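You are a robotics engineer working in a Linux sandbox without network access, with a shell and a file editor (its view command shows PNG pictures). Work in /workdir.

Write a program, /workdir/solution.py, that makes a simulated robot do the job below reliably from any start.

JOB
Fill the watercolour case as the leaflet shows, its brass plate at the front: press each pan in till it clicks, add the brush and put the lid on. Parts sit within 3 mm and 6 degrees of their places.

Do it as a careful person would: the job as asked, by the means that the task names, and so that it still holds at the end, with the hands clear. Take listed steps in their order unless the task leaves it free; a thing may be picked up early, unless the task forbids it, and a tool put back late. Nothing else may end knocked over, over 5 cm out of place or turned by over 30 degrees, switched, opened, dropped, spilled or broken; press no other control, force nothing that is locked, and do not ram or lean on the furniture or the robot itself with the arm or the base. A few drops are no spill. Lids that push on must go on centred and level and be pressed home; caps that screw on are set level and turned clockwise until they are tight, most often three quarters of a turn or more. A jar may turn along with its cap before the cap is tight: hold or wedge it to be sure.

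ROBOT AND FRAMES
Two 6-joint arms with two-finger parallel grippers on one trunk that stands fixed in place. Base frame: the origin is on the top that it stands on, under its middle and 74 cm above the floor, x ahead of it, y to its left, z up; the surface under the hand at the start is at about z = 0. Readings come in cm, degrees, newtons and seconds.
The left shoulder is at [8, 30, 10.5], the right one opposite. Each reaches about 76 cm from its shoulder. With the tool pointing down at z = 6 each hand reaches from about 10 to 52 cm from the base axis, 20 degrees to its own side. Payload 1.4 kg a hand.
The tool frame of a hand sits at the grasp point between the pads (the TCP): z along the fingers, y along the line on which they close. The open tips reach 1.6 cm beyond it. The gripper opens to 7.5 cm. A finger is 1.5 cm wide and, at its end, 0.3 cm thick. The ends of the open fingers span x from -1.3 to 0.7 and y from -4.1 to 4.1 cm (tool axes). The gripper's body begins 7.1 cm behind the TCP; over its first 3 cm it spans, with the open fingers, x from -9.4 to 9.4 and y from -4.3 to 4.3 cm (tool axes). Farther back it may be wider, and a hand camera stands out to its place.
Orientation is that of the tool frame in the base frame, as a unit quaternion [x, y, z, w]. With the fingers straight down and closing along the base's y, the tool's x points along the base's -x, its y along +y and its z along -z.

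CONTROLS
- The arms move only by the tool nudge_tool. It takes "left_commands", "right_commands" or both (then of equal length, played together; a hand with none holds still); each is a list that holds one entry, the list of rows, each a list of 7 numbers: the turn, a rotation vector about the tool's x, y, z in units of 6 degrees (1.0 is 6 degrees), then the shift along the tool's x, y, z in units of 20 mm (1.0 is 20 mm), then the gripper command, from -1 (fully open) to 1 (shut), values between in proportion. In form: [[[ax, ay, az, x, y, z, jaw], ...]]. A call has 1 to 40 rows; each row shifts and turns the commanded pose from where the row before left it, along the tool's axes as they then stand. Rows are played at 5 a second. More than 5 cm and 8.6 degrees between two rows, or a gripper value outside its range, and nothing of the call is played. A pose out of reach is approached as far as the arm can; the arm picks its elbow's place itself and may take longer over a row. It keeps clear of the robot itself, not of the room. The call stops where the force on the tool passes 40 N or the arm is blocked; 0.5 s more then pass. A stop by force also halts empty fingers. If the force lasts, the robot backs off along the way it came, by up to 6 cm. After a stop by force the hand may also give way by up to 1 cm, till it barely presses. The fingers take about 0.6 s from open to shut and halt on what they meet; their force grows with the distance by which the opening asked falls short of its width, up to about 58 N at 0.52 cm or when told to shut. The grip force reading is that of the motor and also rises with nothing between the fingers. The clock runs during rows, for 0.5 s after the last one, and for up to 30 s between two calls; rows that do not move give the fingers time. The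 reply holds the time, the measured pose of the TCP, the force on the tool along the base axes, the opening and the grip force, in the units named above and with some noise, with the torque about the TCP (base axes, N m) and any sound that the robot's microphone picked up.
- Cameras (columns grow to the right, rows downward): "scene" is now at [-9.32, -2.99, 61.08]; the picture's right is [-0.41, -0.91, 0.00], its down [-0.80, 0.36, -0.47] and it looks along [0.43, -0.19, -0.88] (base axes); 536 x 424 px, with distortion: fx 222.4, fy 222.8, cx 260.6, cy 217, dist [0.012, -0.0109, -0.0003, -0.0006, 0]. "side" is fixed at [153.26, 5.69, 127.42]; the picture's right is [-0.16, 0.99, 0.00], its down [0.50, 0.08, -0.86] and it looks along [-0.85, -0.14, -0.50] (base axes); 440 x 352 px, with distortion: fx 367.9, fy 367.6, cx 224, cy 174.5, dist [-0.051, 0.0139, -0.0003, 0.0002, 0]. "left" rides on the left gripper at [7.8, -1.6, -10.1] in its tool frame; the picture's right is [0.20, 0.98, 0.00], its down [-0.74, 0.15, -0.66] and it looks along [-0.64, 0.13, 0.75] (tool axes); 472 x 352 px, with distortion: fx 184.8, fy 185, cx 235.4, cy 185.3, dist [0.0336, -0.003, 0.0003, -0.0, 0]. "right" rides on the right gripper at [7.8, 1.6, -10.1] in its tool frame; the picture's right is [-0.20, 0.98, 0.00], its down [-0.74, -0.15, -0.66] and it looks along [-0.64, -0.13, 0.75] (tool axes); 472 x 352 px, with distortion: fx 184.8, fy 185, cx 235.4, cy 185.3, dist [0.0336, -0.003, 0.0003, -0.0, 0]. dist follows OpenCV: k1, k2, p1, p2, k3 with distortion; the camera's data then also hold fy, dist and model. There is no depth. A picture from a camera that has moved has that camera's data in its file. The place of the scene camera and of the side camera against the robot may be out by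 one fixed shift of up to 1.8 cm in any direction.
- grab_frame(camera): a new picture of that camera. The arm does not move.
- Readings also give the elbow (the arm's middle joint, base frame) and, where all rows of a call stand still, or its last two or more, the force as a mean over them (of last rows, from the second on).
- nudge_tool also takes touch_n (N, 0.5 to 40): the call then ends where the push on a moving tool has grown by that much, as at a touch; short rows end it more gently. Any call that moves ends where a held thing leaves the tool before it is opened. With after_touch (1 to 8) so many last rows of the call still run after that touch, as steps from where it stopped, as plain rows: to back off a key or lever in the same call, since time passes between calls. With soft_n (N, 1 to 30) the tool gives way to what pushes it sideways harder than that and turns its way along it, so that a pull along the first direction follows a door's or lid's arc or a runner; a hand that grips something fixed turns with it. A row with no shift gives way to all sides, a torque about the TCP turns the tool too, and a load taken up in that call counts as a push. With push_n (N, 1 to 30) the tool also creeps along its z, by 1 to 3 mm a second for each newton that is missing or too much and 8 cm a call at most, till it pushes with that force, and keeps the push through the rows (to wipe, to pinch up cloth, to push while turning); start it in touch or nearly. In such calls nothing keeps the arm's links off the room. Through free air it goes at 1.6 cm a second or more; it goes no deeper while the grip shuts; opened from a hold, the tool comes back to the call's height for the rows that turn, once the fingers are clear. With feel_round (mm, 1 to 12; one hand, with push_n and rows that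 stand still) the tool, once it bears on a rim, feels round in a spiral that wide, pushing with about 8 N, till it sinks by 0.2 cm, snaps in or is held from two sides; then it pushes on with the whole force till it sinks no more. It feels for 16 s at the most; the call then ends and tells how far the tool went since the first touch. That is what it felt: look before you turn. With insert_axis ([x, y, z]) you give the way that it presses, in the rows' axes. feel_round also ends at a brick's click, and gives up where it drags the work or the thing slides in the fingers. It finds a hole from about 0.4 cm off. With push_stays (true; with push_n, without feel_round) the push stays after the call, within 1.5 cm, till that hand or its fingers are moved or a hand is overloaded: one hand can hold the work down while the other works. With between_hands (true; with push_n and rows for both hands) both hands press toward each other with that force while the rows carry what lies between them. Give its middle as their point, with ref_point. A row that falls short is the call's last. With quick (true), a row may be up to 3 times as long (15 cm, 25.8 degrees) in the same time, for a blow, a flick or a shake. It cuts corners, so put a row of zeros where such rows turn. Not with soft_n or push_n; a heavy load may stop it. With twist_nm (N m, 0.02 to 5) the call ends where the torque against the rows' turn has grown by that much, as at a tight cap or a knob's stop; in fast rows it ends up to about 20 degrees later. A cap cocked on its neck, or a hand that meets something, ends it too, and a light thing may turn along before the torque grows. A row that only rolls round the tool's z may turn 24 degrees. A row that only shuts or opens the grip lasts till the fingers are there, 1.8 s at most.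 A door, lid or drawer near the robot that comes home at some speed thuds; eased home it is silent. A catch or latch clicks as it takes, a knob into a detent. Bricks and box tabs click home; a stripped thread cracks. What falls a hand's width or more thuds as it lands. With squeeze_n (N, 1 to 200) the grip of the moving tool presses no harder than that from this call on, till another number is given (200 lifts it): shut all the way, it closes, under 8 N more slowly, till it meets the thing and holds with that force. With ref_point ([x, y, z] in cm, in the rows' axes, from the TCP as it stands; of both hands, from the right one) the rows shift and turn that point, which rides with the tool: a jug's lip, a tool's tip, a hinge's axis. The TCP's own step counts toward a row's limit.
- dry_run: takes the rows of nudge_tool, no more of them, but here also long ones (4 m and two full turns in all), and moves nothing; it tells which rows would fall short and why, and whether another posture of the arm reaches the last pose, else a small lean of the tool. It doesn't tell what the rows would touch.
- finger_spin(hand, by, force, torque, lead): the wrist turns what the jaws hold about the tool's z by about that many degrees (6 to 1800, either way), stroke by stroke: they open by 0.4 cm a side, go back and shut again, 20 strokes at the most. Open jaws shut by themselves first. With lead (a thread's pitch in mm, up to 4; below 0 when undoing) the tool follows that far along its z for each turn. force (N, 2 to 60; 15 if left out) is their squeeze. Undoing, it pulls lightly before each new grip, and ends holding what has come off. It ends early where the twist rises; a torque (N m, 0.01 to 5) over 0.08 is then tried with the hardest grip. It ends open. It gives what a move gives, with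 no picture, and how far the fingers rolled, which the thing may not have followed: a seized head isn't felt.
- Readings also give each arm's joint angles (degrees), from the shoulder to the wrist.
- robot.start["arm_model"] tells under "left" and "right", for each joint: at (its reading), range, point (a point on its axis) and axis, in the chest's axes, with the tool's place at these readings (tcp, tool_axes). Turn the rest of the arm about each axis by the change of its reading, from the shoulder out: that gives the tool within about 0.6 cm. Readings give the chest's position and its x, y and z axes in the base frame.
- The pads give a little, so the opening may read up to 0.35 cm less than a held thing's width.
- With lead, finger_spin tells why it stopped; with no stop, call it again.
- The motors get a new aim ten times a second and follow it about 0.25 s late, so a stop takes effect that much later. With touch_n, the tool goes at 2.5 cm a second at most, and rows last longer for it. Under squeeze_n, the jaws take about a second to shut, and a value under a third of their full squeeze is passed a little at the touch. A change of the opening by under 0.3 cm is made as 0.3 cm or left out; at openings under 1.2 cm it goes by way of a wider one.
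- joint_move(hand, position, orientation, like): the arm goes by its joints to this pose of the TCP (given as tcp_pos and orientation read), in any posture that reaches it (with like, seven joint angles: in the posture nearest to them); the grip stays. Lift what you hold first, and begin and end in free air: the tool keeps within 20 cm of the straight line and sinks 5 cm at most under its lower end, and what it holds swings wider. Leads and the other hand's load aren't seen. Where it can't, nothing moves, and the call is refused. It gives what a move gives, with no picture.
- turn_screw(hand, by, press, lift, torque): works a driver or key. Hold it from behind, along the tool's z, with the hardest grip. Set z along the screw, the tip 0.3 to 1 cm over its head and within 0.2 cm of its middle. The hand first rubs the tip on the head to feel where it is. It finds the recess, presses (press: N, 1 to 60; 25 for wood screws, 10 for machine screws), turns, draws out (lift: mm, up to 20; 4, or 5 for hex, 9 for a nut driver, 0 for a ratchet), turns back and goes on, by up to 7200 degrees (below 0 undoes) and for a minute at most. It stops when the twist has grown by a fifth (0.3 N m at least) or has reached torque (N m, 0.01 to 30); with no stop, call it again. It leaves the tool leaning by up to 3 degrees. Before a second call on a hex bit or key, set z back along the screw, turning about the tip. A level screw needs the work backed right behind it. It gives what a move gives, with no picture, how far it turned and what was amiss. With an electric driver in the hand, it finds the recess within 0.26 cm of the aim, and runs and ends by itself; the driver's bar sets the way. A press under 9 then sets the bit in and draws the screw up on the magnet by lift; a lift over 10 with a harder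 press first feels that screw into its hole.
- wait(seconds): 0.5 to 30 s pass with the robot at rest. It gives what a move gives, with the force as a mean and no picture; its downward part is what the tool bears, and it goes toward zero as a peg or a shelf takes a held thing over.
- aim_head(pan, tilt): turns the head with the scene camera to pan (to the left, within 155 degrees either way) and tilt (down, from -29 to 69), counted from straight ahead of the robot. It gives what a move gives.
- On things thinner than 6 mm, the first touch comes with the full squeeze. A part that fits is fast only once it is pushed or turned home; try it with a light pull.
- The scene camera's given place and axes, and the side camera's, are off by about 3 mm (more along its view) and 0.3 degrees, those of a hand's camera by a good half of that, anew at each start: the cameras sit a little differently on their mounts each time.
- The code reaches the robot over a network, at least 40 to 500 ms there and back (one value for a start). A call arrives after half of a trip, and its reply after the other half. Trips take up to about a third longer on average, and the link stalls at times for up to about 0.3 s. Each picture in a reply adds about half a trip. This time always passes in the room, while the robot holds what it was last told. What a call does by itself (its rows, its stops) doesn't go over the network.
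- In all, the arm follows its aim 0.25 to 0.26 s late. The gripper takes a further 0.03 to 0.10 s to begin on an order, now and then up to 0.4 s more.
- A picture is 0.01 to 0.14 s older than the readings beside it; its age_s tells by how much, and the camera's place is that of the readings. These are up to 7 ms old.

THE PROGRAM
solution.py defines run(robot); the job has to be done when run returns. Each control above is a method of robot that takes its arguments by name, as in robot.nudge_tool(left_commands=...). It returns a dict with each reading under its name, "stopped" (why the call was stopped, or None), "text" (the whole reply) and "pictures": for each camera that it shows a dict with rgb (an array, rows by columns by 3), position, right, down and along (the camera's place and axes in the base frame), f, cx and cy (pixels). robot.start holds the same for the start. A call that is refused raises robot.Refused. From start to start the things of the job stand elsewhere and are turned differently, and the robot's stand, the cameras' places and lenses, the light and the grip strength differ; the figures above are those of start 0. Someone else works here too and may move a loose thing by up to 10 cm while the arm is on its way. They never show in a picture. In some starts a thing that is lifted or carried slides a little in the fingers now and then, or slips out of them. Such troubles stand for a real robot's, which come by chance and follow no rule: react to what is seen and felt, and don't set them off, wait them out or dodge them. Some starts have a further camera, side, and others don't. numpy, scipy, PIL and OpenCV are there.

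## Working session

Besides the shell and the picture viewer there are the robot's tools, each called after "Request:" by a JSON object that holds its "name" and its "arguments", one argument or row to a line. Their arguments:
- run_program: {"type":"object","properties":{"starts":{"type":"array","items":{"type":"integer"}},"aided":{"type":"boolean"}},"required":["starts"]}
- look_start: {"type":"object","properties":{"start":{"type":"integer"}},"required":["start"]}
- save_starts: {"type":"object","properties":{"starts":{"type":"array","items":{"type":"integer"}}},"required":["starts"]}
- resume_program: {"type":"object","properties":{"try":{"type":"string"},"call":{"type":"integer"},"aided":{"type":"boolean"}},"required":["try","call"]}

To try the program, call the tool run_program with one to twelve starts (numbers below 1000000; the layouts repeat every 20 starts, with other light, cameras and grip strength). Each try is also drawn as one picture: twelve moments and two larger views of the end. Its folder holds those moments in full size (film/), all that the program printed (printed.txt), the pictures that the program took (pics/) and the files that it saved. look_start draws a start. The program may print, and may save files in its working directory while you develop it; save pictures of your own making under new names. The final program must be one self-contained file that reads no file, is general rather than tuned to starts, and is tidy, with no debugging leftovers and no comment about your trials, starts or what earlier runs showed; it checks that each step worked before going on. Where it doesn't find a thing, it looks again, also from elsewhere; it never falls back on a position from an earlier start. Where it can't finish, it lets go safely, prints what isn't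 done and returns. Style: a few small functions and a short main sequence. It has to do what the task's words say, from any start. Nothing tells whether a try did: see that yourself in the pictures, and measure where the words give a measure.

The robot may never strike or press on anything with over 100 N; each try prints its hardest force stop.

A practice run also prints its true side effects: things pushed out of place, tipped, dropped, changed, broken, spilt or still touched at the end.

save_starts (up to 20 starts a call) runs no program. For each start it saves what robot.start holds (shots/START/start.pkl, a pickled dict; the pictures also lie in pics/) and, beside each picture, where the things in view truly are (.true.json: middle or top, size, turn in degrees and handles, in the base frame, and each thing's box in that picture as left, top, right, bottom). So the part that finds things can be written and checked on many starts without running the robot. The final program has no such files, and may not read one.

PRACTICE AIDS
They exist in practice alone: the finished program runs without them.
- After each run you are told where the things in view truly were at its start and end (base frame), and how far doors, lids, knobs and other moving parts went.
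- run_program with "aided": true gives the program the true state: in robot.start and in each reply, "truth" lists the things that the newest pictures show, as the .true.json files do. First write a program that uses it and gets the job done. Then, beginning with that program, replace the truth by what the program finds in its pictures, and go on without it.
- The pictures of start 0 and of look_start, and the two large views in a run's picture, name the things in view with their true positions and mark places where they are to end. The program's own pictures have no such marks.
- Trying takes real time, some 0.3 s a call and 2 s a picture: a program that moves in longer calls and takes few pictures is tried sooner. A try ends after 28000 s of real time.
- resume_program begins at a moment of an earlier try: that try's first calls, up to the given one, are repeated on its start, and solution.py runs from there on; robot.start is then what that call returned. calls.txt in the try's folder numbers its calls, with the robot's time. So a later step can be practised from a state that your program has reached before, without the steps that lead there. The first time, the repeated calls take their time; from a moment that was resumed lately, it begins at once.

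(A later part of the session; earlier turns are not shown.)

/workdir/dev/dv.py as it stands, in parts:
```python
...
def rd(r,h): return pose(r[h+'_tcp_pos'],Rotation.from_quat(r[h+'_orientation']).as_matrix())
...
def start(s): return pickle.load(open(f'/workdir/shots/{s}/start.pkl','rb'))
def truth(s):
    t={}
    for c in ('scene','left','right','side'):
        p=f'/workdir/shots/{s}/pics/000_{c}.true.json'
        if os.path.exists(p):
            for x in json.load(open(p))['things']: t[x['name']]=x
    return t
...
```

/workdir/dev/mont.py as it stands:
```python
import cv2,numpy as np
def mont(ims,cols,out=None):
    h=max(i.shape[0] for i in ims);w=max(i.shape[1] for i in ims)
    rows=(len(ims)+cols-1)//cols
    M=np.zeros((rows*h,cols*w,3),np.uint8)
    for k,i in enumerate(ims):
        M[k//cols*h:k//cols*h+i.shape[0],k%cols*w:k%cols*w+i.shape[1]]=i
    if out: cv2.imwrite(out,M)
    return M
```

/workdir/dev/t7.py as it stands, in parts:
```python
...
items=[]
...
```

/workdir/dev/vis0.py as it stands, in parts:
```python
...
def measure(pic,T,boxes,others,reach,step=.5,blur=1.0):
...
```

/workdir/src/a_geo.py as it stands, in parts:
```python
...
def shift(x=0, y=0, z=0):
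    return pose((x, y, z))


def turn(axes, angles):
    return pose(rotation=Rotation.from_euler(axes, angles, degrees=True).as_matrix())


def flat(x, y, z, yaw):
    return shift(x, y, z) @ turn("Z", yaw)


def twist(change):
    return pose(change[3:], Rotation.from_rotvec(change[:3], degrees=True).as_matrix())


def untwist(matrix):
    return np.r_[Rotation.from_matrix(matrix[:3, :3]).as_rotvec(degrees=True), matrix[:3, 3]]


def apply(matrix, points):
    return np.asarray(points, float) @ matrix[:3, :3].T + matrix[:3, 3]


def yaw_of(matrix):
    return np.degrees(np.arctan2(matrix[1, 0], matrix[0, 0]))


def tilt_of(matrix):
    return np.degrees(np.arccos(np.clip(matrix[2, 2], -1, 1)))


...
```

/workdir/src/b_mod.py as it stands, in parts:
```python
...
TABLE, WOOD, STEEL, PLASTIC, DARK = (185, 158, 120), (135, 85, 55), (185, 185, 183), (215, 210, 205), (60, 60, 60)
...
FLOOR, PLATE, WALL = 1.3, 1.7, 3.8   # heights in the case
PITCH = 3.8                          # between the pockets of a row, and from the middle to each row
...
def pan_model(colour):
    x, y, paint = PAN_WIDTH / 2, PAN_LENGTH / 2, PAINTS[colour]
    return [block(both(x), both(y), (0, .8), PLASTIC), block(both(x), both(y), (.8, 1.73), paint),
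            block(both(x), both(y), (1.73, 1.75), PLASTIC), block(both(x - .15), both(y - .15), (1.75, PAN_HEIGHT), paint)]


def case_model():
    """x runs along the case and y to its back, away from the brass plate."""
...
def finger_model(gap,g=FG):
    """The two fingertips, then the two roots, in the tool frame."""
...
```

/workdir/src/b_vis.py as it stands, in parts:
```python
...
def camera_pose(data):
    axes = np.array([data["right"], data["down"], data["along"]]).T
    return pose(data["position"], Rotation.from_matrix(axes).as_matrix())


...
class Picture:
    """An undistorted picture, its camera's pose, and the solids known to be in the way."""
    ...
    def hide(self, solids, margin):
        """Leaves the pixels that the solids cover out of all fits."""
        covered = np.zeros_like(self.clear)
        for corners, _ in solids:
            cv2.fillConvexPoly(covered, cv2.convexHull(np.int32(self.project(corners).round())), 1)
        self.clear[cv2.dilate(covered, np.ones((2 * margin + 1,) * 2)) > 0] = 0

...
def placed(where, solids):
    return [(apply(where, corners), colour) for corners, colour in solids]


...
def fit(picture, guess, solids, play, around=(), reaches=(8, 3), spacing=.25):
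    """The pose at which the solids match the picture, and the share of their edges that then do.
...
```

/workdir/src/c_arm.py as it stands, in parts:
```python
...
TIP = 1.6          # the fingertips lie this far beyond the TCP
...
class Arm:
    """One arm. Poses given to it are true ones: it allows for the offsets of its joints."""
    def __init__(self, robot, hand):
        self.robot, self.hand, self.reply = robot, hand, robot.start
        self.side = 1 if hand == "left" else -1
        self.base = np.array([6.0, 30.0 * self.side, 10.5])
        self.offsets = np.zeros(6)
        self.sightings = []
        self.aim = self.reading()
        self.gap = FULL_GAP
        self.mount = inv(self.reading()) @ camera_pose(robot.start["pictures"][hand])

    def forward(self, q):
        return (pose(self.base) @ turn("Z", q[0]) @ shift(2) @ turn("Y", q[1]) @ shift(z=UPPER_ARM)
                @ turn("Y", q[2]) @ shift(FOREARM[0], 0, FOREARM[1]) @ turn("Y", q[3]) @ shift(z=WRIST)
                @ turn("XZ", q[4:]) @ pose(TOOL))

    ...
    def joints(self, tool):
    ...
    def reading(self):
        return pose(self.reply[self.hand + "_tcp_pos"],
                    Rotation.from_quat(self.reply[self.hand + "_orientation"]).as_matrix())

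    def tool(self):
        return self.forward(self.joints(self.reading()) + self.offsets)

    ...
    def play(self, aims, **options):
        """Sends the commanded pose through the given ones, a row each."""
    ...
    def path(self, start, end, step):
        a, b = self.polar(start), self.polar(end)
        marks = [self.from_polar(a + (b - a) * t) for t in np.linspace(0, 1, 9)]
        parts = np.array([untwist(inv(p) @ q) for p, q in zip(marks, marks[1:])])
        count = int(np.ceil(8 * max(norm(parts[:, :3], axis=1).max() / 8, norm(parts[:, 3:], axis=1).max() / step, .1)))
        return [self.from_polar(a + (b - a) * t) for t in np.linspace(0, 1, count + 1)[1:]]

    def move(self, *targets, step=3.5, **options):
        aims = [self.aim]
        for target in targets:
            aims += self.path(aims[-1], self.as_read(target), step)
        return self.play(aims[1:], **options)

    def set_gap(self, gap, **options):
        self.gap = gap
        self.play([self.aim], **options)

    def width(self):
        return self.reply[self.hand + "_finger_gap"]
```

View /workdir/view/b.png

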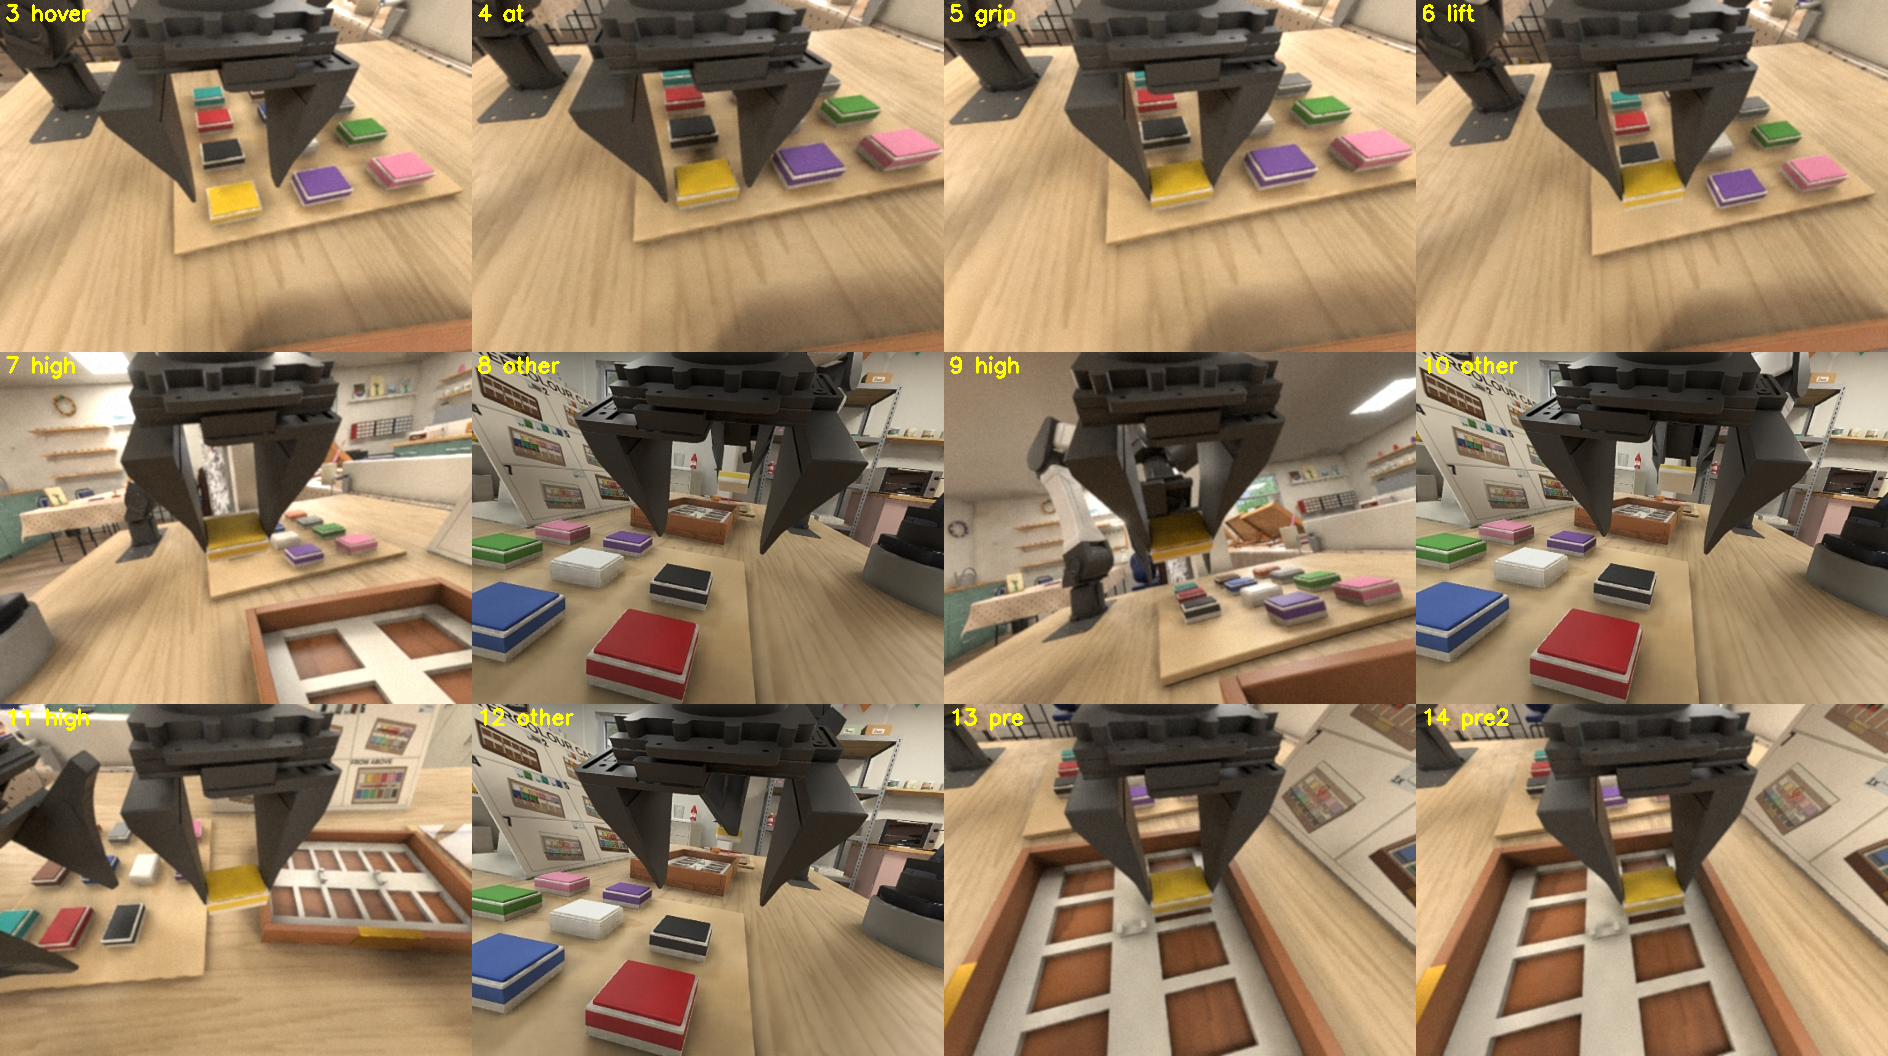

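```bash
cd /workdir && cat > dev/t8.py <<'E'
from dv import *
for s in range(0,20,2):
    st=start(s)
    for h in ('right',):
        d=st['pictures'][h];m=inv(rd(st,h))@camera_pose(d)
        print(s,d['rgb'].shape,d['f'],d['cx'],d['cy'],untwist(m),st['pictures']['scene']['rgb'].shape,st['pictures']['scene']['f'],st['pictures']['scene']['position'])
print({k:v for k,v in d.items() if k!='rgb'})
print(st.keys())
E
python3 dev/t8.py; cat dev/t7.py; cat runs/005_start10/out.txt | tail -n +60 | cut -c1-400 | tail -40
```

```text
0 (352, 472, 3) 184.8 235.4 185.3 [-29.41 -36.29  96.83   7.8    1.54 -10.12] (424, 536, 3) 222.4 [-9.32 -2.99 61.08]
2 (352, 472, 3) 184.8 235.4 185.3 [-29.49 -36.06  96.74   7.73   1.57 -10.09] (424, 536, 3) 266.2 [-8.13 -2.12 61.89]
4 (352, 472, 3) 184.8 235.4 185.3 [-29.46 -36.29  96.83   7.81   1.66 -10.13] (424, 536, 3) 269.4 [-8.48 -2.73 61.73]
6 (352, 472, 3) 184.8 235.4 185.3 [-29.57 -36.27  96.8    7.77   1.58 -10.11] (424, 536, 3) 240.0 [-7.81 -3.57 62.84]
8 (352, 472, 3) 184.8 235.4 185.3 [-29.44 -36.19  96.79   7.81   1.63 -10.1 ] (424, 536, 3) 258.0 [-8.15 -3.14 62.24]
10 (352, 472, 3) 184.8 235.4 185.3 [-29.53 -36.29  96.65   7.79   1.64 -10.13] (424, 536, 3) 223.5 [-8.69 -1.5  61.2 ]
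12 (352, 472, 3) 184.8 235.4 185.3 [-29.55 -36.19  96.8    7.78   1.58 -10.12] (424, 536, 3) 245.8 [-8.65 -3.33 61.8 ]
14 (352, 472, 3) 184.8 235.4 185.3 [-29.53 -36.18  96.88   7.78   1.61 -10.1 ] (424, 536, 3) 248.5 [-9.48 -3.76 61.27]
16 (352, 472, 3) 184.8 235.4 185.3 [-29.49 -36.26  96.77   7.75   1.63 -10.12] (424, 536, 3) 265.6 [-10.31  -2.99  60.37]
18 (352, 472, 3) 184.8 235.4 185.3 [-29.4  -36.23  96.86   7.78   1.63 -10.14] (424, 536, 3) 238.9 [-7.66 -0.83 62.14]
{'position': array([ 32.01, -27.92,  22.78]), 'right': array([ 0.21,  0.98, -0.  ]), 'down': array([ 0.76, -0.16,  0.62]), 'along': array([ 0.61, -0.13, -0.78]), 'f': 184.8, 'cx': 235.4, 'cy': 185.3, 'fy': 185.0, 'dist': array([ 0.03, -0.  ,  0.  , -0.  ,  0.  ]), 'model': 'radial', 'age_s': 0.12}
dict_keys(['stopped', 'text', 'time_s', 'left_tcp_pos', 'left_orientation', 'left_contact_force', 'left_moment', 'left_finger_gap', 'left_finger_force', 'left_joint angles', 'left_elbow', 'right_tcp_pos', 'right_orientation', 'right_contact_force', 'right_moment', 'right_finger_gap', 'right_finger_force', 'right_joint angles', 'right_elbow', 'chest position', 'chest axes', 'head pan, tilt', 'pictures', 'arm_model'])
from dv import *
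items=[]
for s in range(20):
    d=start(s)
    for h in('left','right'):
        pic=Picture(d['pictures'][h]);T=rd(d,h);S=placed(T,finger_model(7.5));pic.clear[205:]=0
        items.append([pic,T,S[2:],T,s,h])
g=refine(items,lambda g,i:finger_model(7.5,g)[:2],{k:v+1e-3 for k,v in FG.items()},['a0','b0','t0','a1','b1','t1','z0'],4,play=(.1,.1,.1,.2,.2,.2),spacing=.2)
ims=[];X=[]
for pic,T,ar,T0,s,h in items:
    T,q=fit(pic,T0,finger_model(7.5,g)[:2],(.1,.1,.1,.25,.25,.25),ar,(8,3,3),.2);X.append([*untwist(inv(T0)@T)[3:],q])
    if s in(0,4,14): ims.append(draw(pic,4,(235,175,170,90),f'{s}{h} {q:.2f}'))
X=np.array(X);print(X.T,X.mean(0),X.std(0));mont(ims,2,'view/a.png')
[-0.13  0.05  4.35] ['chest axes: [[1.0, 0.0, 0.0001], [0.0, 1.0, 0.0], [-0.0001, 0.0, 1.0]]', 'head pan, tilt: [-11.6, 60.7]'] {'left_mean force', 'right_mean force', "right joints allow a turn about the tool's z of"}
[{'name': 'watercolour case', 'centre': [31.8, -16.6, 1.9], 'size': [25.0, 17.8, 3.8], 'yaw': -94.0, 'tilt': 0, 'foot_top_z': [0.0, 3.8]}, {'name': 'yellow watercolour pan', 'centre': [35.9, -10.8, 2.7], 'size': [3.0, 4.4, 1.9], 'yaw': -94.0, 'tilt': 1, 'foot_top_z': [1.7, 3.7]}]
go t 77.0 right pos [ 35.89 -10.56   4.3 ] err [ 0.   -0.04  1.66] rot [ 0.42 -0.01  0.39] F [2.3, 1.5, 9.2] gap 4.33 25.5 q [37.9, 24.4, 0.0, 93.2, 60.1, 88.7, -49.7] None [] 
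[-0.13  0.05  4.34] ['chest axes: [[1.0, 0.0, 0.0001], [0.0, 1.0, 0.0], [-0.0001, 0.0, 1.0]]', 'head pan, tilt: [-11.6, 60.7]'] {'left_mean force', 'right_mean force', "right joints allow a turn about the tool's z of"}
[{'name': 'watercolour case', 'centre': [31.8, -16.6, 1.9], 'size': [25.0, 17.8, 3.8], 'yaw': -94.0, 'tilt': 0, 'foot_top_z': [0.0, 3.8]}, {'name': 'yellow watercolour pan', 'centre': [35.9, -10.8, 2.7], 'size': [3.0, 4.4, 1.9], 'yaw': -94.0, 'tilt': 1, 'foot_top_z': [1.7, 3.7]}]
go t 80.4 right pos [ 35.96 -10.68   3.83] err [ 0.07 -0.16  1.19] rot [ 1.55 -0.19  0.12] F [-0.7, -0.1, 15.2] gap 4.33 26.3 q [38.0, 23.7, 0.0, 95.3, 57.7, 89.4, -49.9] None [] 
time_s: 80.4
left_tcp_pos: [30.04, 25.04, 10.9]
left_orientation: [0.007, 1.0, -0.003, 0.003]
left_contact_force: [-1.6, 0.9, -0.7]
left_mean force: [-1.58, 0.04, -0.71]
left_moment: [-0.05, -0.04, -0.05]
left_finger_gap: 7.49
left_finger_force: 0.1
left_joint angles: [9.9, 3.3, 0.0, 104.8, 71.5, 89.8, 9.1]
left_elbow: [9.49, 29.41, 36.9]
right_tcp_pos: [35.96, -10.68, 3.83]
right_orientation: [-0.693, 0.72, 0.003, 0.029]
right_contact_force: [-0.7, -0.1, 15.2]
right_mean force: [1.33, 1.53, 16.35]
right_moment: [0.21, 0.25, 0.0]
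right_finger_gap: 4.33
right_finger_force: 26.3
right_joint angles: [38.0, 23.7, 0.0, 95.3, 57.7, 89.4, -49.9]
right_elbow: [15.89, -22.19, 34.7]
right joints allow a turn about the tool's z of: [180.0, -60.0]
chest position: [0.01, 0.01, 10.52]
chest axes: [[1.0, 0.0, 0.0002], [0.0, 1.0, 0.0], [-0.0002, 0.0, 1.0]]
head pan, tilt: [-11.6, 60.7]
[{'name': 'watercolour case', 'centre': [31.8, -16.6, 1.9], 'size': [25.0, 17.8, 3.8], 'yaw': -94.0, 'tilt': 0, 'foot_top_z': [0.0, 3.8]}, {'name': 'yellow watercolour pan', 'centre': [36.1, -10.9, 2.5], 'size': [3.0, 4.4, 1.9], 'yaw': -93.0, 'tilt': 9, 'foot_top_z': [1.3, 3.6]}]
go t 82.3 right pos [ 36.07 -10.62   3.26] err [ 0.11  0.06 -0.57] rot [ 0.32 -0.17 -0.  ] F [-1.2, 0.1, 13.9] gap 5.43 0.1 q [37.9, 24.0, 0.0, 96.2, 56.1, 89.4, -49.9] None [] 
go t 83.9 right pos [ 35.56 -10.93   5.05] err [-0.21 -0.03 -3.77] rot [-1.6   1.16 -0.07] F [-1.7, -1.6, -2.1] gap 5.43 0.0 q [37.9, 23.8, 0.0, 92.4, 62.4, 89.2, -49.9] None [] 
```

```bash
cd /workdir && cat > dev/t8.py <<'E'
from dv import *
np.set_printoptions(precision=4,suppress=True,linewidth=200)
L=pickle.load(open('runs/004_start0/log.pkl','rb'))
X=[]
for r,c,g,cmd in L:
    if c!='right': continue
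    d=g['pictures'][c];X.append(untwist(inv(rd(r,c))@camera_pose(d)))
X=np.array(X);print(X.mean(0),X.std(0),len(X));print({k:v for k,v in d.items() if k!='rgb'})
for h in('left','right'):
  X=[]
  for s in range(20):
    st=start(s);X.append(untwist(inv(rd(st,h))@camera_pose(st['pictures'][h])))
  X=np.array(X);print(X.mean(0),X.std(0))
print(open('runs/004_start0/calls.txt').read()[:600])
E
python3 dev/t8.py; cat dev/xl.py | head -70
```

```text
[-29.4502 -36.2658  96.9042   7.7753   1.5958 -10.1192] [0.0634 0.0853 0.0696 0.0286 0.0304 0.0217] 70
{'position': array([ 30.99, -22.91,  16.73]), 'right': array([-0.9489,  0.3139,  0.0316]), 'down': array([0.2261, 0.6066, 0.7622]), 'along': array([ 0.2201,  0.7304, -0.6467]), 'f': 184.8, 'cx': 235.4, 'cy': 185.3, 'fy': 185.0, 'dist': array([ 0.0336, -0.003 ,  0.0003, -0.    ,  0.    ]), 'model': 'radial', 'age_s': 0.036}
[-34.3452 -27.9737  74.6921   7.7694  -1.5975 -10.1199] [0.0783 0.0828 0.0574 0.0932 0.1164 0.0127]
[-29.5203 -36.2453  96.7884   7.7802   1.6084 -10.1172] [0.087  0.0982 0.0587 0.0348 0.0309 0.0201]
1 4.5 s nudge_tool
2 4.8 s grab_frame
3 9.0 s nudge_tool
4 9.3 s grab_frame
5 11.5 s nudge_tool
6 11.8 s grab_frame
7 13.0 s nudge_tool
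8 13.3 s grab_frame
9 14.5 s nudge_tool
10 14.8 s grab_frame
11 15.9 s nudge_tool
12 16.2 s grab_frame
13 17.4 s nudge_tool
14 17.6 s grab_frame
15 22.4 s nudge_tool
16 22.8 s grab_frame
17 26.7 s nudge_tool
18 27.1 s grab_frame
19 31.1 s nudge_tool
20 31.4 s grab_frame
21 32.6 s nudge_tool
22 33.0 s grab_frame
23 34.1 s nudge_tool
24 34.5 s grab_frame
25 35.7 s nudge_tool
26 36.0 s grab_frame
27 37.2 s nudge_tool
28 37.5 s grab_frame
29 41.1 s nudge_tool
30 4
import numpy as np, cv2, pickle, time, os
from scipy.spatial.transform import Rotation as Rot
np.set_printoptions(precision=2,suppress=True,linewidth=200)
def T_(R,p):
    T=np.eye(4);T[:3,:3]=R;T[:3,3]=p;return T
def down(p,yaw=0,tilt=0):
    return T_(Rot.from_euler('z',yaw,degrees=True).as_matrix()@np.diag([-1.,1,-1])@Rot.from_euler('y',tilt,degrees=True).as_matrix(),p)
def pose(r,h): return T_(Rot.from_quat(r[h+'_orientation']).as_matrix(),r[h+'_tcp_pos'])
def rows_to(A,B,jaw,step=2.5,dstep=7,n=None):
    rv=Rot.from_matrix(A[:3,:3].T@B[:3,:3]).as_rotvec()
    d=B[:3,3]-A[:3,3]
    n=n or int(max(1,np.ceil(np.linalg.norm(d)/step),np.ceil(np.degrees(np.linalg.norm(rv))/dstep)))
    rows=[]
    for k in range(n):
        R=A[:3,:3]@Rot.from_rotvec(rv*k/n).as_matrix()
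        rows.append([*(np.degrees(rv)/n/6),*(R.T@d/n/2),jaw])
    return [[float(x) for x in r] for r in rows]
LOG=[]
class X:
    def __init__(s,robot):
        s.r=robot;s.last=robot.start;s.cmd={h:pose(robot.start,h) for h in('left','right')};s.jaw={'left':-1,'right':-1}
    def rep(s,r,h,tag=''):
        s.last=r;P=pose(r,h);E=np.linalg.inv(s.cmd[h])@P
        print(tag,'t',r['time_s'],h,'pos',P[:3,3],'err',P[:3,3]-s.cmd[h][:3,3],'rot',np.degrees(Rot.from_matrix(E[:3,:3]).as_rotvec()),'F',r[h+'_contact_force'],'gap',r[h+'_finger_gap'],r[h+'_finger_force'],'q',r[h+'_joint angles'],r['stopped'],list(r.get('pictures',{})),r.get('sound',''))
    def go(s,h,B,jaw=None,step=2.5,hold=0,tag='go',**k):
        if jaw is not None:s.jaw[h]=jaw
        rows=rows_to(s.cmd[h],B,s.jaw[h],step)+[[0,0,0,0,0,0,s.jaw[h]]]*hold
        r=s.r.nudge_tool(**{h+'_commands':[rows]},**k);s.cmd[h]=B;s.rep(r,h,tag);return r
    def pic(s,c,tag=''):
        r=s.r.grab_frame(camera=c);LOG.append((tag,c,r,{k:v.copy() for k,v in s.cmd.items()}));return r
def dump(): pickle.dump(LOG,open('log.pkl','wb'))
def rot(axis,deg):
    return Rot.from_rotvec(np.asarray(axis,float)*np.radians(deg)).as_matrix()
EX,EY,EZ=np.eye(3)
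def fk(h,q):
    """q: yaw (ccw), shoulder, elbow, pitch, wyaw, roll (my signs)"""
    s=1 if h=='left' else -1
    R=rot(EZ,q[0]);p=np.array([6,30*s,10.5])+R@[2,0,0]
    R=R@rot(EY,q[1]);p=p+R@[0,0,26.4]
    R=R@rot(EY,q[2]);p=p+R@[-6,0,24.5]
    R=R@rot(EY,q[3]);p=p+R@[0,0,7.4]
    R=R@rot(EX,q[4])@rot(EZ,q[5]);p=p+R@[4.4,0,16.63]
    return T_(R,p)
def myq(h,a):
    s=1 if h=='left' else -1
    return np.array([-s*a[0],a[1],a[3],a[4],-s*(a[5]-90),-s*a[6]])
def ik(h,T):
    s=1 if h=='left' else -1
    w=T[:3,3]-T[:3,:3]@[4.4,0,16.63]-[6,30*s,10.5]
    q0=np.degrees(np.arctan2(w[1],w[0]))
    a,b,c=Rot.from_matrix(rot(EZ,-q0)@T[:3,:3]).as_euler('YXZ',degrees=True);a%=360
    r=np.hypot(w[0],w[1])-2-7.4*np.sin(np.radians(a));z=w[2]-7.4*np.cos(np.radians(a))
    L1,L2=26.4,np.hypot(6,24.5)
    cs=(r*r+z*z-L1*L1-L2*L2)/(2*L1*L2)
    if abs(cs)>1:return np.full(6,np.nan)
    e=np.arccos(cs);q1=np.degrees(np.arctan2(r,z)-np.arctan2(L2*np.sin(e),L1+L2*np.cos(e)));q2=np.degrees(e+np.arctan2(6,24.5))
    return np.array([q0,q1,q2,a-q1-q2,b,c])
```

```bash
cd /workdir && python3 - <<'E'
import re
s=open('src/b_mod.py').read()
s=s[:s.index('FG=dict')]+'''def finger_model(gap):
    """The two fingertips, then the two roots, in the tool frame."""
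    levels = [(1.47, -.48, .67, .26), (-1.6, -3.0, .71, .78), (-6.8, -5.2, 2.1, 2.0)]  # z, least x, most x, thickness
    return [(np.array([(level[i], side * (gap / 2 + j * level[3]), level[0])
                       for i in (1, 2) for j in (0, 1) for level in levels[k:k + 2]]), DARK)
            for k in (0, 1) for side in (-1, 1)]

'''
open('src/b_mod.py','w').write(s)
s=open('src/c_arm.py').read()
s=s.replace('''        self.sightings = []
''','').replace('''        self.mount = inv(self.reading()) @ camera_pose(robot.start["pictures"][hand])
''','''        self.mount = inv(self.reading()) @ camera_pose(robot.start["pictures"][hand])
        slopes = self.slopes(lambda tool: tool[:3, 3])
        self.doubt = inv(np.eye(6) / 2 ** 2 + slopes.T @ slopes / .4 ** 2)
''')
s+='''
    def slopes(self, measure):
        """How a measure of the tool's pose changes with each joint."""
        q = self.joints(self.reading()) + self.offsets
        return np.stack([measure(self.forward(q + step)) - measure(self.forward(q - step)) for step in np.eye(6) / 2], 1)

    def learn(self, seen, height, spread):
        """Adjusts the offsets so that a thing seen at this pose stands level at its height."""
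        relative = inv(self.tool()) @ seen

        def miss(tool):
            thing = tool @ relative
            return np.r_[np.degrees(thing[:2, 2]), thing[2, 3] - height]

        slopes = self.slopes(miss)
        self.doubt += np.eye(6) * .1 ** 2
        gain = self.doubt @ slopes.T @ inv(slopes @ self.doubt @ slopes.T + np.diag(np.square(spread)))
        self.offsets = self.offsets - gain @ miss(self.tool())
        self.doubt -= gain @ slopes @ self.doubt
        return self.tool() @ relative

    def calibrate(self, data):
        """Finds where the camera truly sits, from the fingertips in its picture."""
        picture, fingers = Picture(data), finger_model(self.width())
        picture.place = self.mount
        picture.clear[205:] = 0
        where, share = fit(picture, np.eye(4), fingers[:2], (.1, .1, .1, .25, .25, .25), fingers[2:], (8, 3, 3), .2)
        if share > .6:
            self.mount = inv(where) @ self.mount
        return share > .6

    def look(self):
        picture = Picture(self.robot.grab_frame(camera=self.hand)["pictures"][self.hand])
        picture.place = self.tool() @ self.mount
        picture.clear[250:] = 0
        picture.in_the_way = placed(self.tool(), finger_model(self.width()))
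        picture.hide(picture.in_the_way, 2)
        return picture

    def miss(self, target):
        return untwist(inv(self.tool()) @ target)

    def settle(self, target, tolerance=.1, tries=5):
        """Takes out what the soft joints leave between the tool and its target."""
        for _ in range(tries):
            miss = self.miss(target)
            if norm(miss[3:]) < tolerance and norm(miss[:3]) < 10 * tolerance:
                break
            self.play(self.path(self.aim, self.aim @ twist(miss), 1.5))
'''
open('src/c_arm.py','w').write(s)
E
cat > dev/mk.sh <<'E'
cd /workdir; (cat src/a_geo.py src/b_mod.py src/b_vis.py src/c_arm.py; for f in "$@"; do cat $f; done) > solution.py
E
cat > dev/xa.py <<'E'

import sys,pickle
np.set_printoptions(precision=2,suppress=True,linewidth=200)
LOG=[]
def hand(x,y,z,yaw,lean=0): return flat(x,y,z,yaw)@turn('Y',180+lean)
def level(T,z): return flat(T[0,3],T[1,3],z,yaw_of(T))
def xyzy(T): return np.r_[T[:3,3],yaw_of(T),tilt_of(T)]
def tpose(t,z): return flat(*t['centre'][:2],z,t['yaw'])
class Spy:
    def __init__(s,r): s.r=r;s.start=r.start;s.truth={t['name']:t for t in r.start.get('truth',[])};s.Refused=r.Refused;s.n=0
    def __getattr__(s,k):
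        def f(**a):
            r=getattr(s.r,k)(**a);s.n+=1;s.last=r
            for t in r.get('truth',[]) or []: s.truth[t['name']]=t
            return r
        return f
def look(a,tag):
    p=a.look();LOG.append((tag,a.hand,a.robot.last,p.place,a.tool(),a.width(),a.reading()));return p
def dump(): pickle.dump(LOG,open('log.pkl','wb'))
def extra(r): return [l for l in r['text'].split('\n') if not l.startswith(('left_','right_','chest','head','time_s','right joints','left joints'))]
def tr(R,n):
    t=[v for k,v in R.truth.items() if k.startswith(n)][0];return t
def brief(t): return t['centre'],t['yaw'],t['tilt'],t['foot_top_z']
E
cat > dev/e5.py <<'E'
def run(robot):
    sys.stdout=open('out.txt','w')
    R=Spy(robot);a=Arm(R,'right');print(a.calibrate(robot.start['pictures']['right']))
    case=tpose(tr(R,'watercolour case'),0);CM=case_model();yaw=yaw_of(case)%180
    for i in range(3): print(R.wait(seconds=.5)['right_tcp_pos'])
    for dy in(-50,0):
        a.move(hand(*case[:2,3],9,yaw+dy));p=look(a,'cal');T,q=fit(p,case,CM,(4,4,4,1.5,1.5,1.5),reaches=(20,8,3));T2=a.learn(T,0,(.3,.3,.1));print('cal',q,xyzy(T),xyzy(T2),a.offsets);case=level(T2,0)
    seated=[]
    for col,slot,mode in (('yellow',(-1.5,1),0),('black',(-.5,1),1),('purple',(-1.5,-1),2),('red',(.5,1),3)):
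        P=tpose(tr(R,col),.9);PM=pan_model(col);gy=yaw_of(P)%180
        G=hand(*P[:2,3],.9+.9+TIP,gy);a.gap=6.2
        a.move(shift(z=4)@G);p=look(a,'hover');T,q=fit(p,P,PM,(1,1,6,1,1,.3),reaches=(12,4,3),spacing=.15);print(col,q,xyzy(T),xyzy(P))
        G=hand(*T[:2,3],T[2,3]+.9+TIP,yaw_of(T)%180);a.move(shift(z=1.5)@G,step=1.5);a.settle(G,.15);print('miss',a.miss(G))
        a.set_gap(0,squeeze_n=25);print(a.width());held=inv(a.tool())@T
        a.move(shift(z=4.3)@G,step=1.5)
        S=shift(slot[0]*PITCH,slot[1]*PITCH,FLOOR)
        if (inv(case@S)@hand(0,0,0,yaw)@held)[0,0]<0: S=S@turn('Z',180)
        a.move(shift(z=3.8)@case@S@inv(held));a.move(shift(z=2)@case@S@inv(held),step=1)
        for h in (1.3,.8):
            p=look(a,'over');T,q=fit(p,a.tool()@held,PM,(2,2,2,.3,.1,.3),placed(case,CM),reaches=(8,3),spacing=.12);held=inv(a.tool())@T
            p.hide(placed(T,PM),2);C,qc=fit(p,case,CM+seated,(2,2,2,1,1,1),reaches=(12,3,3));C=a.learn(C,0,(.3,.3,.1));case=C
            print(' held',q,untwist(held),'case',qc,xyzy(C),'rel',untwist(inv(case@S)@a.tool()@held))
            a.settle(shift(z=h)@case@S@inv(held),.08,4);print('  rel',untwist(inv(case@S)@a.tool()@held))
        if mode==3: a.settle(shift(.2,.2,h)@case@S@inv(held),.08,4);print('  rel',untwist(inv(case@S)@a.tool()@held))
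        p=look(a,'pre');print(brief(tr(R,col)),apply(tpose(tr(R,'watercolour case'),0),S[:3,3]))
        if mode==0:
            for i in range(8):
                a.play([shift(z=-.4)@a.aim]);print('  push',untwist(inv(case@S)@a.tool()@held),a.reply['right_contact_force'],extra(a.reply))
        a.play([a.aim]*3,push_n=20,feel_round=(4,4,2,5)[mode]);print('  feel',R.n,a.reply['time_s'],untwist(inv(case@S)@a.tool()@held),a.reply['right_contact_force'],extra(a.reply),a.reply['stopped'],set(a.reply)-set(robot.start))
        p=look(a,'in');print(brief(tr(R,col)),brief(tr(R,'watercolour case')))
        a.play([a.aim]);print('  still',untwist(inv(case@S)@a.tool()@held),a.reply['right_contact_force'],extra(a.reply))
        for i in range(6):
            if a.reply['right_contact_force'][2]<4: break
            a.play([shift(z=.7)@a.aim]);print('  ease',untwist(inv(case@S)@a.tool()@held),a.reply['right_contact_force'],extra(a.reply))
        a.set_gap(5.2);a.play([shift(z=k)@a.aim for k in(1,2,3,4,5,6)]);print(a.tool()[:3,3],a.aim[:3,3]);a.aim=a.reading();look(a,'up');print(brief(tr(R,col)))
        seated+=placed(S,PM)
    dump()
E
sh dev/mk.sh dev/xa.py dev/e5.py; python3 -c "import solution"
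```

```text
(no output)
```

Request:
{"name": "run_program", "arguments": {
  "starts": [10],
  "aided": true
}}

```text
start 10: the program ran to its end; ended at 222 s after 134 calls; force stops 0; side effects: none; picture: runs/007_start10/film.png
truly, at the start (base frame, cm): watercolour case middle [31.8, -16.6, 1.9], turned -94.0 degrees; round watercolour brush middle [30.8, -55.2, 2.2], turned -91.0 degrees; clear case lid middle [30.9, -42.5, 2.7], turned -1.0 degrees; teal watercolour pan middle [25.9, 23.9, 1.9], turned -89.0 degrees; red watercolour pan middle [26.0, 17.9, 1.9], turned -89.0 degrees; black watercolour pan middle [26.1, 11.9, 1.9], turned -89.0 degrees; yellow watercolour pan middle [26.3, 5.9, 1.9], turned -89.0 degrees; brown watercolour pan middle [34.3, 24.1, 1.9], turned -89.0 degrees; blue watercolour pan middle [34.5, 18.1, 1.9], turned -89.0 degrees; white watercolour pan middle [34.6, 12.1, 1.9], turned -89.0 degrees; purple watercolour pan middle [34.8, 6.1, 1.9], turned -89.0 degrees; orange watercolour pan middle [42.8, 24.3, 1.9], turned -89.0 degrees; grey watercolour pan middle [43.0, 18.3, 1.9], turned -89.0 degrees; green watercolour pan middle [43.1, 12.3, 1.9], turned -89.0 degrees; pink watercolour pan middle [43.3, 6.3, 1.9], turned -89.0 degrees; paint pan board middle [34.6, 15.1, 0.5], turned -89.0 degrees
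truly, at the end (base frame, cm): watercolour case middle [31.6, -12.0, 1.9], turned -94.0 degrees; clear case lid middle [31.3, -41.7, 2.7], turned -1.0 degrees; teal watercolour pan middle [26.0, 24.5, 1.9], turned -89.0 degrees; red watercolour pan middle [26.0, 18.5, 1.9], turned -89.0 degrees; black watercolour pan middle [35.6, -10.3, 2.2], turned -94.0 degrees; yellow watercolour pan middle [32.6, 2.1, 1.0], turned -92.0 degrees; brown watercolour pan middle [34.5, 24.7, 1.9], turned -89.0 degrees; blue watercolour pan middle [34.5, 18.7, 1.9], turned -89.0 degrees; white watercolour pan middle [34.6, 12.7, 1.9], turned -89.0 degrees; purple watercolour pan middle [28.3, -6.1, 2.2], turned -94.0 degrees; orange watercolour pan middle [43.0, 24.7, 1.9], turned -90.0 degrees; grey watercolour pan middle [43.0, 18.7, 1.9], turned -90.0 degrees; green watercolour pan middle [43.1, 12.7, 1.9], turned -90.0 degrees; pink watercolour pan middle [43.1, 6.7, 1.9], turned -90.0 degrees; paint pan board middle [34.6, 15.7, 0.5], turned -89.0 degrees; lid rest board middle [30.9, -45.3, 1.1], turned -91.0 degrees
```

```bash
cd /workdir && cat runs/007_start10/out.txt | cut -c1-420
```

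```text
True
[39.7, -29.54, 11.91]
[39.7, -29.54, 11.91]
[39.7, -29.54, 11.91]
cal 0.8761792452830188 [ 31.9  -16.01  -0.09 -92.59   1.74] [ 31.75 -16.42  -0.   -92.07   0.08] [ 0.57  0.62 -0.8   1.23  1.3   0.07]
cal 0.9192501802451334 [ 31.8  -16.07  -0.01 -91.79   0.37] [ 31.77 -16.13  -0.01 -91.82   0.17] [ 0.58  0.74 -0.92  1.42  1.37  0.12]
yellow 0.9347826086956522 [ 25.82   6.53   0.66 -86.53   0.46] [ 26.3   5.9   0.9 -89.    0. ]
miss [ 0.26 -0.36  0.06 -0.11 -0.09 -0.18]
4.33
 held 0.14722222222222223 [-179.84    0.29    0.02   -0.65   -0.07    2.05] case 0.9354838709677419 [ 31.88 -16.45  -0.04 -92.22   0.26] rel [-0.85 -1.28  0.66 -0.87 -0.28  1.97]
  rel [ 0.38 -0.11 -0.26  0.    0.01  1.32]
 held 0.031746031746031744 [179.59  -0.51  -0.24  -0.85  -0.1    1.87] case 0.9563451776649746 [ 31.82 -16.48  -0.03 -92.15   0.1 ] rel [-0.09 -0.21 -0.17 -0.19  0.07  1.53]
  rel [-0.18 -0.29  0.24  0.06 -0.05  0.77]
([32.6, -0.5, 1.0], -79.0, 0, [0.0, 1.9]) [ 35.99 -11.18   1.3 ]
  push [-0.02 -0.13  0.23  0.   -0.05  0.54] [2.7, 2.5, 0.2] []
  push [0.13 0.04 0.31 0.02 0.06 0.25] [1.4, 1.7, 0.4] []
  push [ 0.29  0.21  0.31 -0.    0.09  0.2 ] [0.8, 2.1, 3.7] []
  push [0.29 0.21 0.31 0.01 0.09 0.18] [3.2, 2.6, 6.6] []
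  push [0.37 0.13 0.31 0.01 0.08 0.16] [2.6, 3.8, 8.9] []
  push [0.77 0.54 0.3  0.01 0.08 0.14] [2.0, 2.7, 10.4] []
  push [ 0.77  0.54  0.3  -0.01  0.07  0.13] [0.6, 1.4, 11.8] []
  push [ 0.93  0.55  0.3  -0.01  0.07  0.1 ] [0.8, 3.6, 15.0] []
  feel 34 54.0 [ 2.25  0.41 -0.02 -0.04  0.08  0.1 ] [-3.3, 0.0, 11.0] ['the right tool went since the first touch: [-0.01, 0.0, 0.0]'] None {'right_mean force', "right joints allow a turn about the tool's z of", 'the right tool went since the first touch', 'left_mean force'}
([32.6, -0.5, 1.0], -79.0, 0, [0.0, 1.9]) ([31.8, -16.6, 1.9], -94.0, 0, [0.0, 3.8])
  still [ 2.25  0.41 -0.02 -0.03  0.09  0.1 ] [-2.0, -0.4, 11.5] []
  ease [ 2.09  0.41 -0.02 -0.03  0.09  0.15] [-2.5, -2.5, 5.5] []
  ease [ 2.09  0.41 -0.02 -0.02  0.06  0.21] [-5.0, -1.7, 2.4] []
[ 35.36 -12.     7.82] [ 35.9  -11.74   8.16]
([32.6, -0.5, 1.0], -79.0, 0, [0.0, 1.9])
black 0.8989071038251366 [ 25.49  12.48   0.86 -86.63   1.4 ] [ 26.1  11.9   0.9 -89.    0. ]
miss [-0.23  0.07 -0.02  0.01 -0.05 -0.17]
4.33
 held 0.8762541806020067 [-178.58   -0.92   -3.24   -0.1    -0.08    1.99] case 0.8704177323103154 [ 31.62 -16.46  -0.03 -92.15   0.06] rel [ 2.32  2.91 -0.98  1.47  1.44  1.83]
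  rel [ 0.16 -0.17  0.05 -0.02  0.07  1.28]
 held 0.8327868852459016 [-178.58   -0.94   -3.21   -0.1    -0.05    2.  ] case 0.9030131826741996 [ 31.58 -16.41  -0.01 -92.02   0.14] rel [ 0.38 -0.07 -0.18  0.02  0.11  1.31]
  rel [-0.27 -0.25 -0.02  0.09 -0.15  0.62]
([35.6, -15.2, 3.1], -93.0, 2, [2.0, 4.2]) [ 35.72 -14.97   1.3 ]
  feel 64 103.5 [ 0.76 -0.13  0.8   0.1   0.14  0.08] [0.5, 2.3, 9.8] ['the right tool went since the first touch: [0.03, -0.07, -0.02]'] None {'right_mean force', "right joints allow a turn about the tool's z of", 'the right tool went since the first touch', 'left_mean force'}
([35.8, -15.2, 2.7], -92.0, 2, [1.6, 3.7]) ([31.8, -16.6, 1.9], -94.0, 0, [0.0, 3.8])
  still [ 0.76 -0.29  0.81  0.1   0.14  0.08] [0.4, 2.0, 9.6] []
  ease [ 0.76 -0.29  0.73  0.12  0.14  0.11] [-2.2, 0.3, 6.3] []
  ease [ 0.68 -0.21  0.72  0.15  0.11  0.15] [-2.1, -1.5, 1.4] []
[ 35.05 -15.32   8.29] [ 34.24 -12.83  11.55]
([35.7, -15.2, 2.4], -94.0, 11, [1.2, 3.6])
purple 0.8980099502487562 [ 34.11   6.58   0.78 -86.51   1.06] [ 34.8   6.1   0.9 -89.    0. ]
miss [ 0.3  -0.67 -0.09 -0.04 -0.14 -0.49]
4.33
 held 0.845679012345679 [179.94  -0.3    3.08  -0.25  -0.1    1.98] case 0.6435958631662689 [ 31.7  -16.14   0.02 -92.08   0.16] rel [ 0.01  1.16 -0.47  1.89  0.48  2.86]
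  rel [-0.01 -0.13 -0.12 -0.09  0.02  1.31]
 held 0.8536585365853658 [179.9   -0.46   4.04  -0.21  -0.06   1.86] case 0.5816890292028414 [ 31.68 -16.11   0.02 -92.13   0.12] rel [ 0.13  0.61 -0.06 -0.01  0.    1.42]
  rel [ 0.24 -0.12 -0.04 -0.11  0.05  0.76]
([28.5, -10.6, 3.1], -94.0, 2, [2.1, 4.1]) [ 28.41 -10.65   1.3 ]
  feel 95 153.7 [ 0.73  0.22 -0.44 -0.09  0.14  0.26] [-0.6, -0.9, 8.2] ['the right tool went since the first touch: [-0.01, -0.03, 0.01]'] None {'right_mean force', "right joints allow a turn about the tool's z of", 'the right tool went since the first touch', 'left_mean force'}
([28.5, -10.7, 2.7], -94.0, 2, [1.7, 3.7]) ([31.8, -16.6, 1.9], -94.0, 0, [0.0, 3.8])
  still [ 0.73  0.22 -0.44 -0.09  0.14  0.25] [0.3, -1.2, 9.5] []
  ease [ 0.56  0.21 -0.2  -0.06  0.15  0.28] [-2.6, -2.2, 4.1] []
  ease [ 0.57  0.05 -0.2  -0.05  0.03  0.32] [-1.8, -2.3, 0.2] []
[ 28.07 -10.44   8.67] [27.53 -8.1  10.43]
([28.5, -10.7, 2.2], -95.0, 0, [1.2, 3.1])
red 0.9317647058823529 [ 25.2   18.68   0.83 -86.43   1.28] [ 26.   17.9   0.9 -89.    0. ]
miss [-1.38  2.54 -0.52 -4.74 -1.23  1.16]
0.0
 held 0.03333333333333333 [178.16   0.16  -0.71  -4.58  -1.48   3.27] case 0.8444444444444444 [ 31.65 -15.97  -0.19 -93.95   0.56] rel [ 3.41  9.7  -1.09 21.01 -3.75  1.03]
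  rel [ 0.86  1.82  0.18 -0.92  0.53  1.62]
 held 0.11827956989247312 [177.87   1.83  -0.24  -4.36  -1.4    3.6 ] case 0.3786597267404034 [ 32.04 -15.37   0.1  -90.74   0.34] rel [ 0.23  3.02 -4.28  0.2  -0.12  0.82]
  rel [ 0.07 -0.05  0.25 -0.09  0.14  0.84]
  rel [ 0.08 -0.06  0.33 -0.2   0.13  0.8 ]
([26.0, 18.5, 1.9], -89.0, 0, [0.9, 2.8]) [ 35.73 -13.93   1.3 ]
  feel 127 215.3 [ 5.6  -2.86 -0.27 -0.63  1.13 -2.14] [-1.6, -4.8, 8.9] ['the right tool went since the first touch: [-0.03, 0.0, 0.03]'] None {'right_mean force', "right joints allow a turn about the tool's z of", 'the right tool went since the first touch', 'left_mean force'}
([26.0, 18.5, 1.9], -89.0, 0, [0.9, 2.8]) ([32.0, -11.9, 1.9], -92.0, 0, [0.0, 3.8])
  still [ 5.6  -2.86 -0.27 -0.62  1.13 -2.14] [-0.8, -4.7, 8.1] []
  ease [ 5.44 -2.86 -0.27 -0.6   1.1  -2.09] [0.9, -2.9, 5.1] []
  ease [ 4.44 -2.24 -0.1  -0.79  0.7  -2.04] [0.7, -2.4, 2.8] []
[ 32.65 -21.1    7.81] [40.15 -0.35 12.47]
([26.0, 18.5, 1.9], -89.0, 0, [0.9, 2.8])
```

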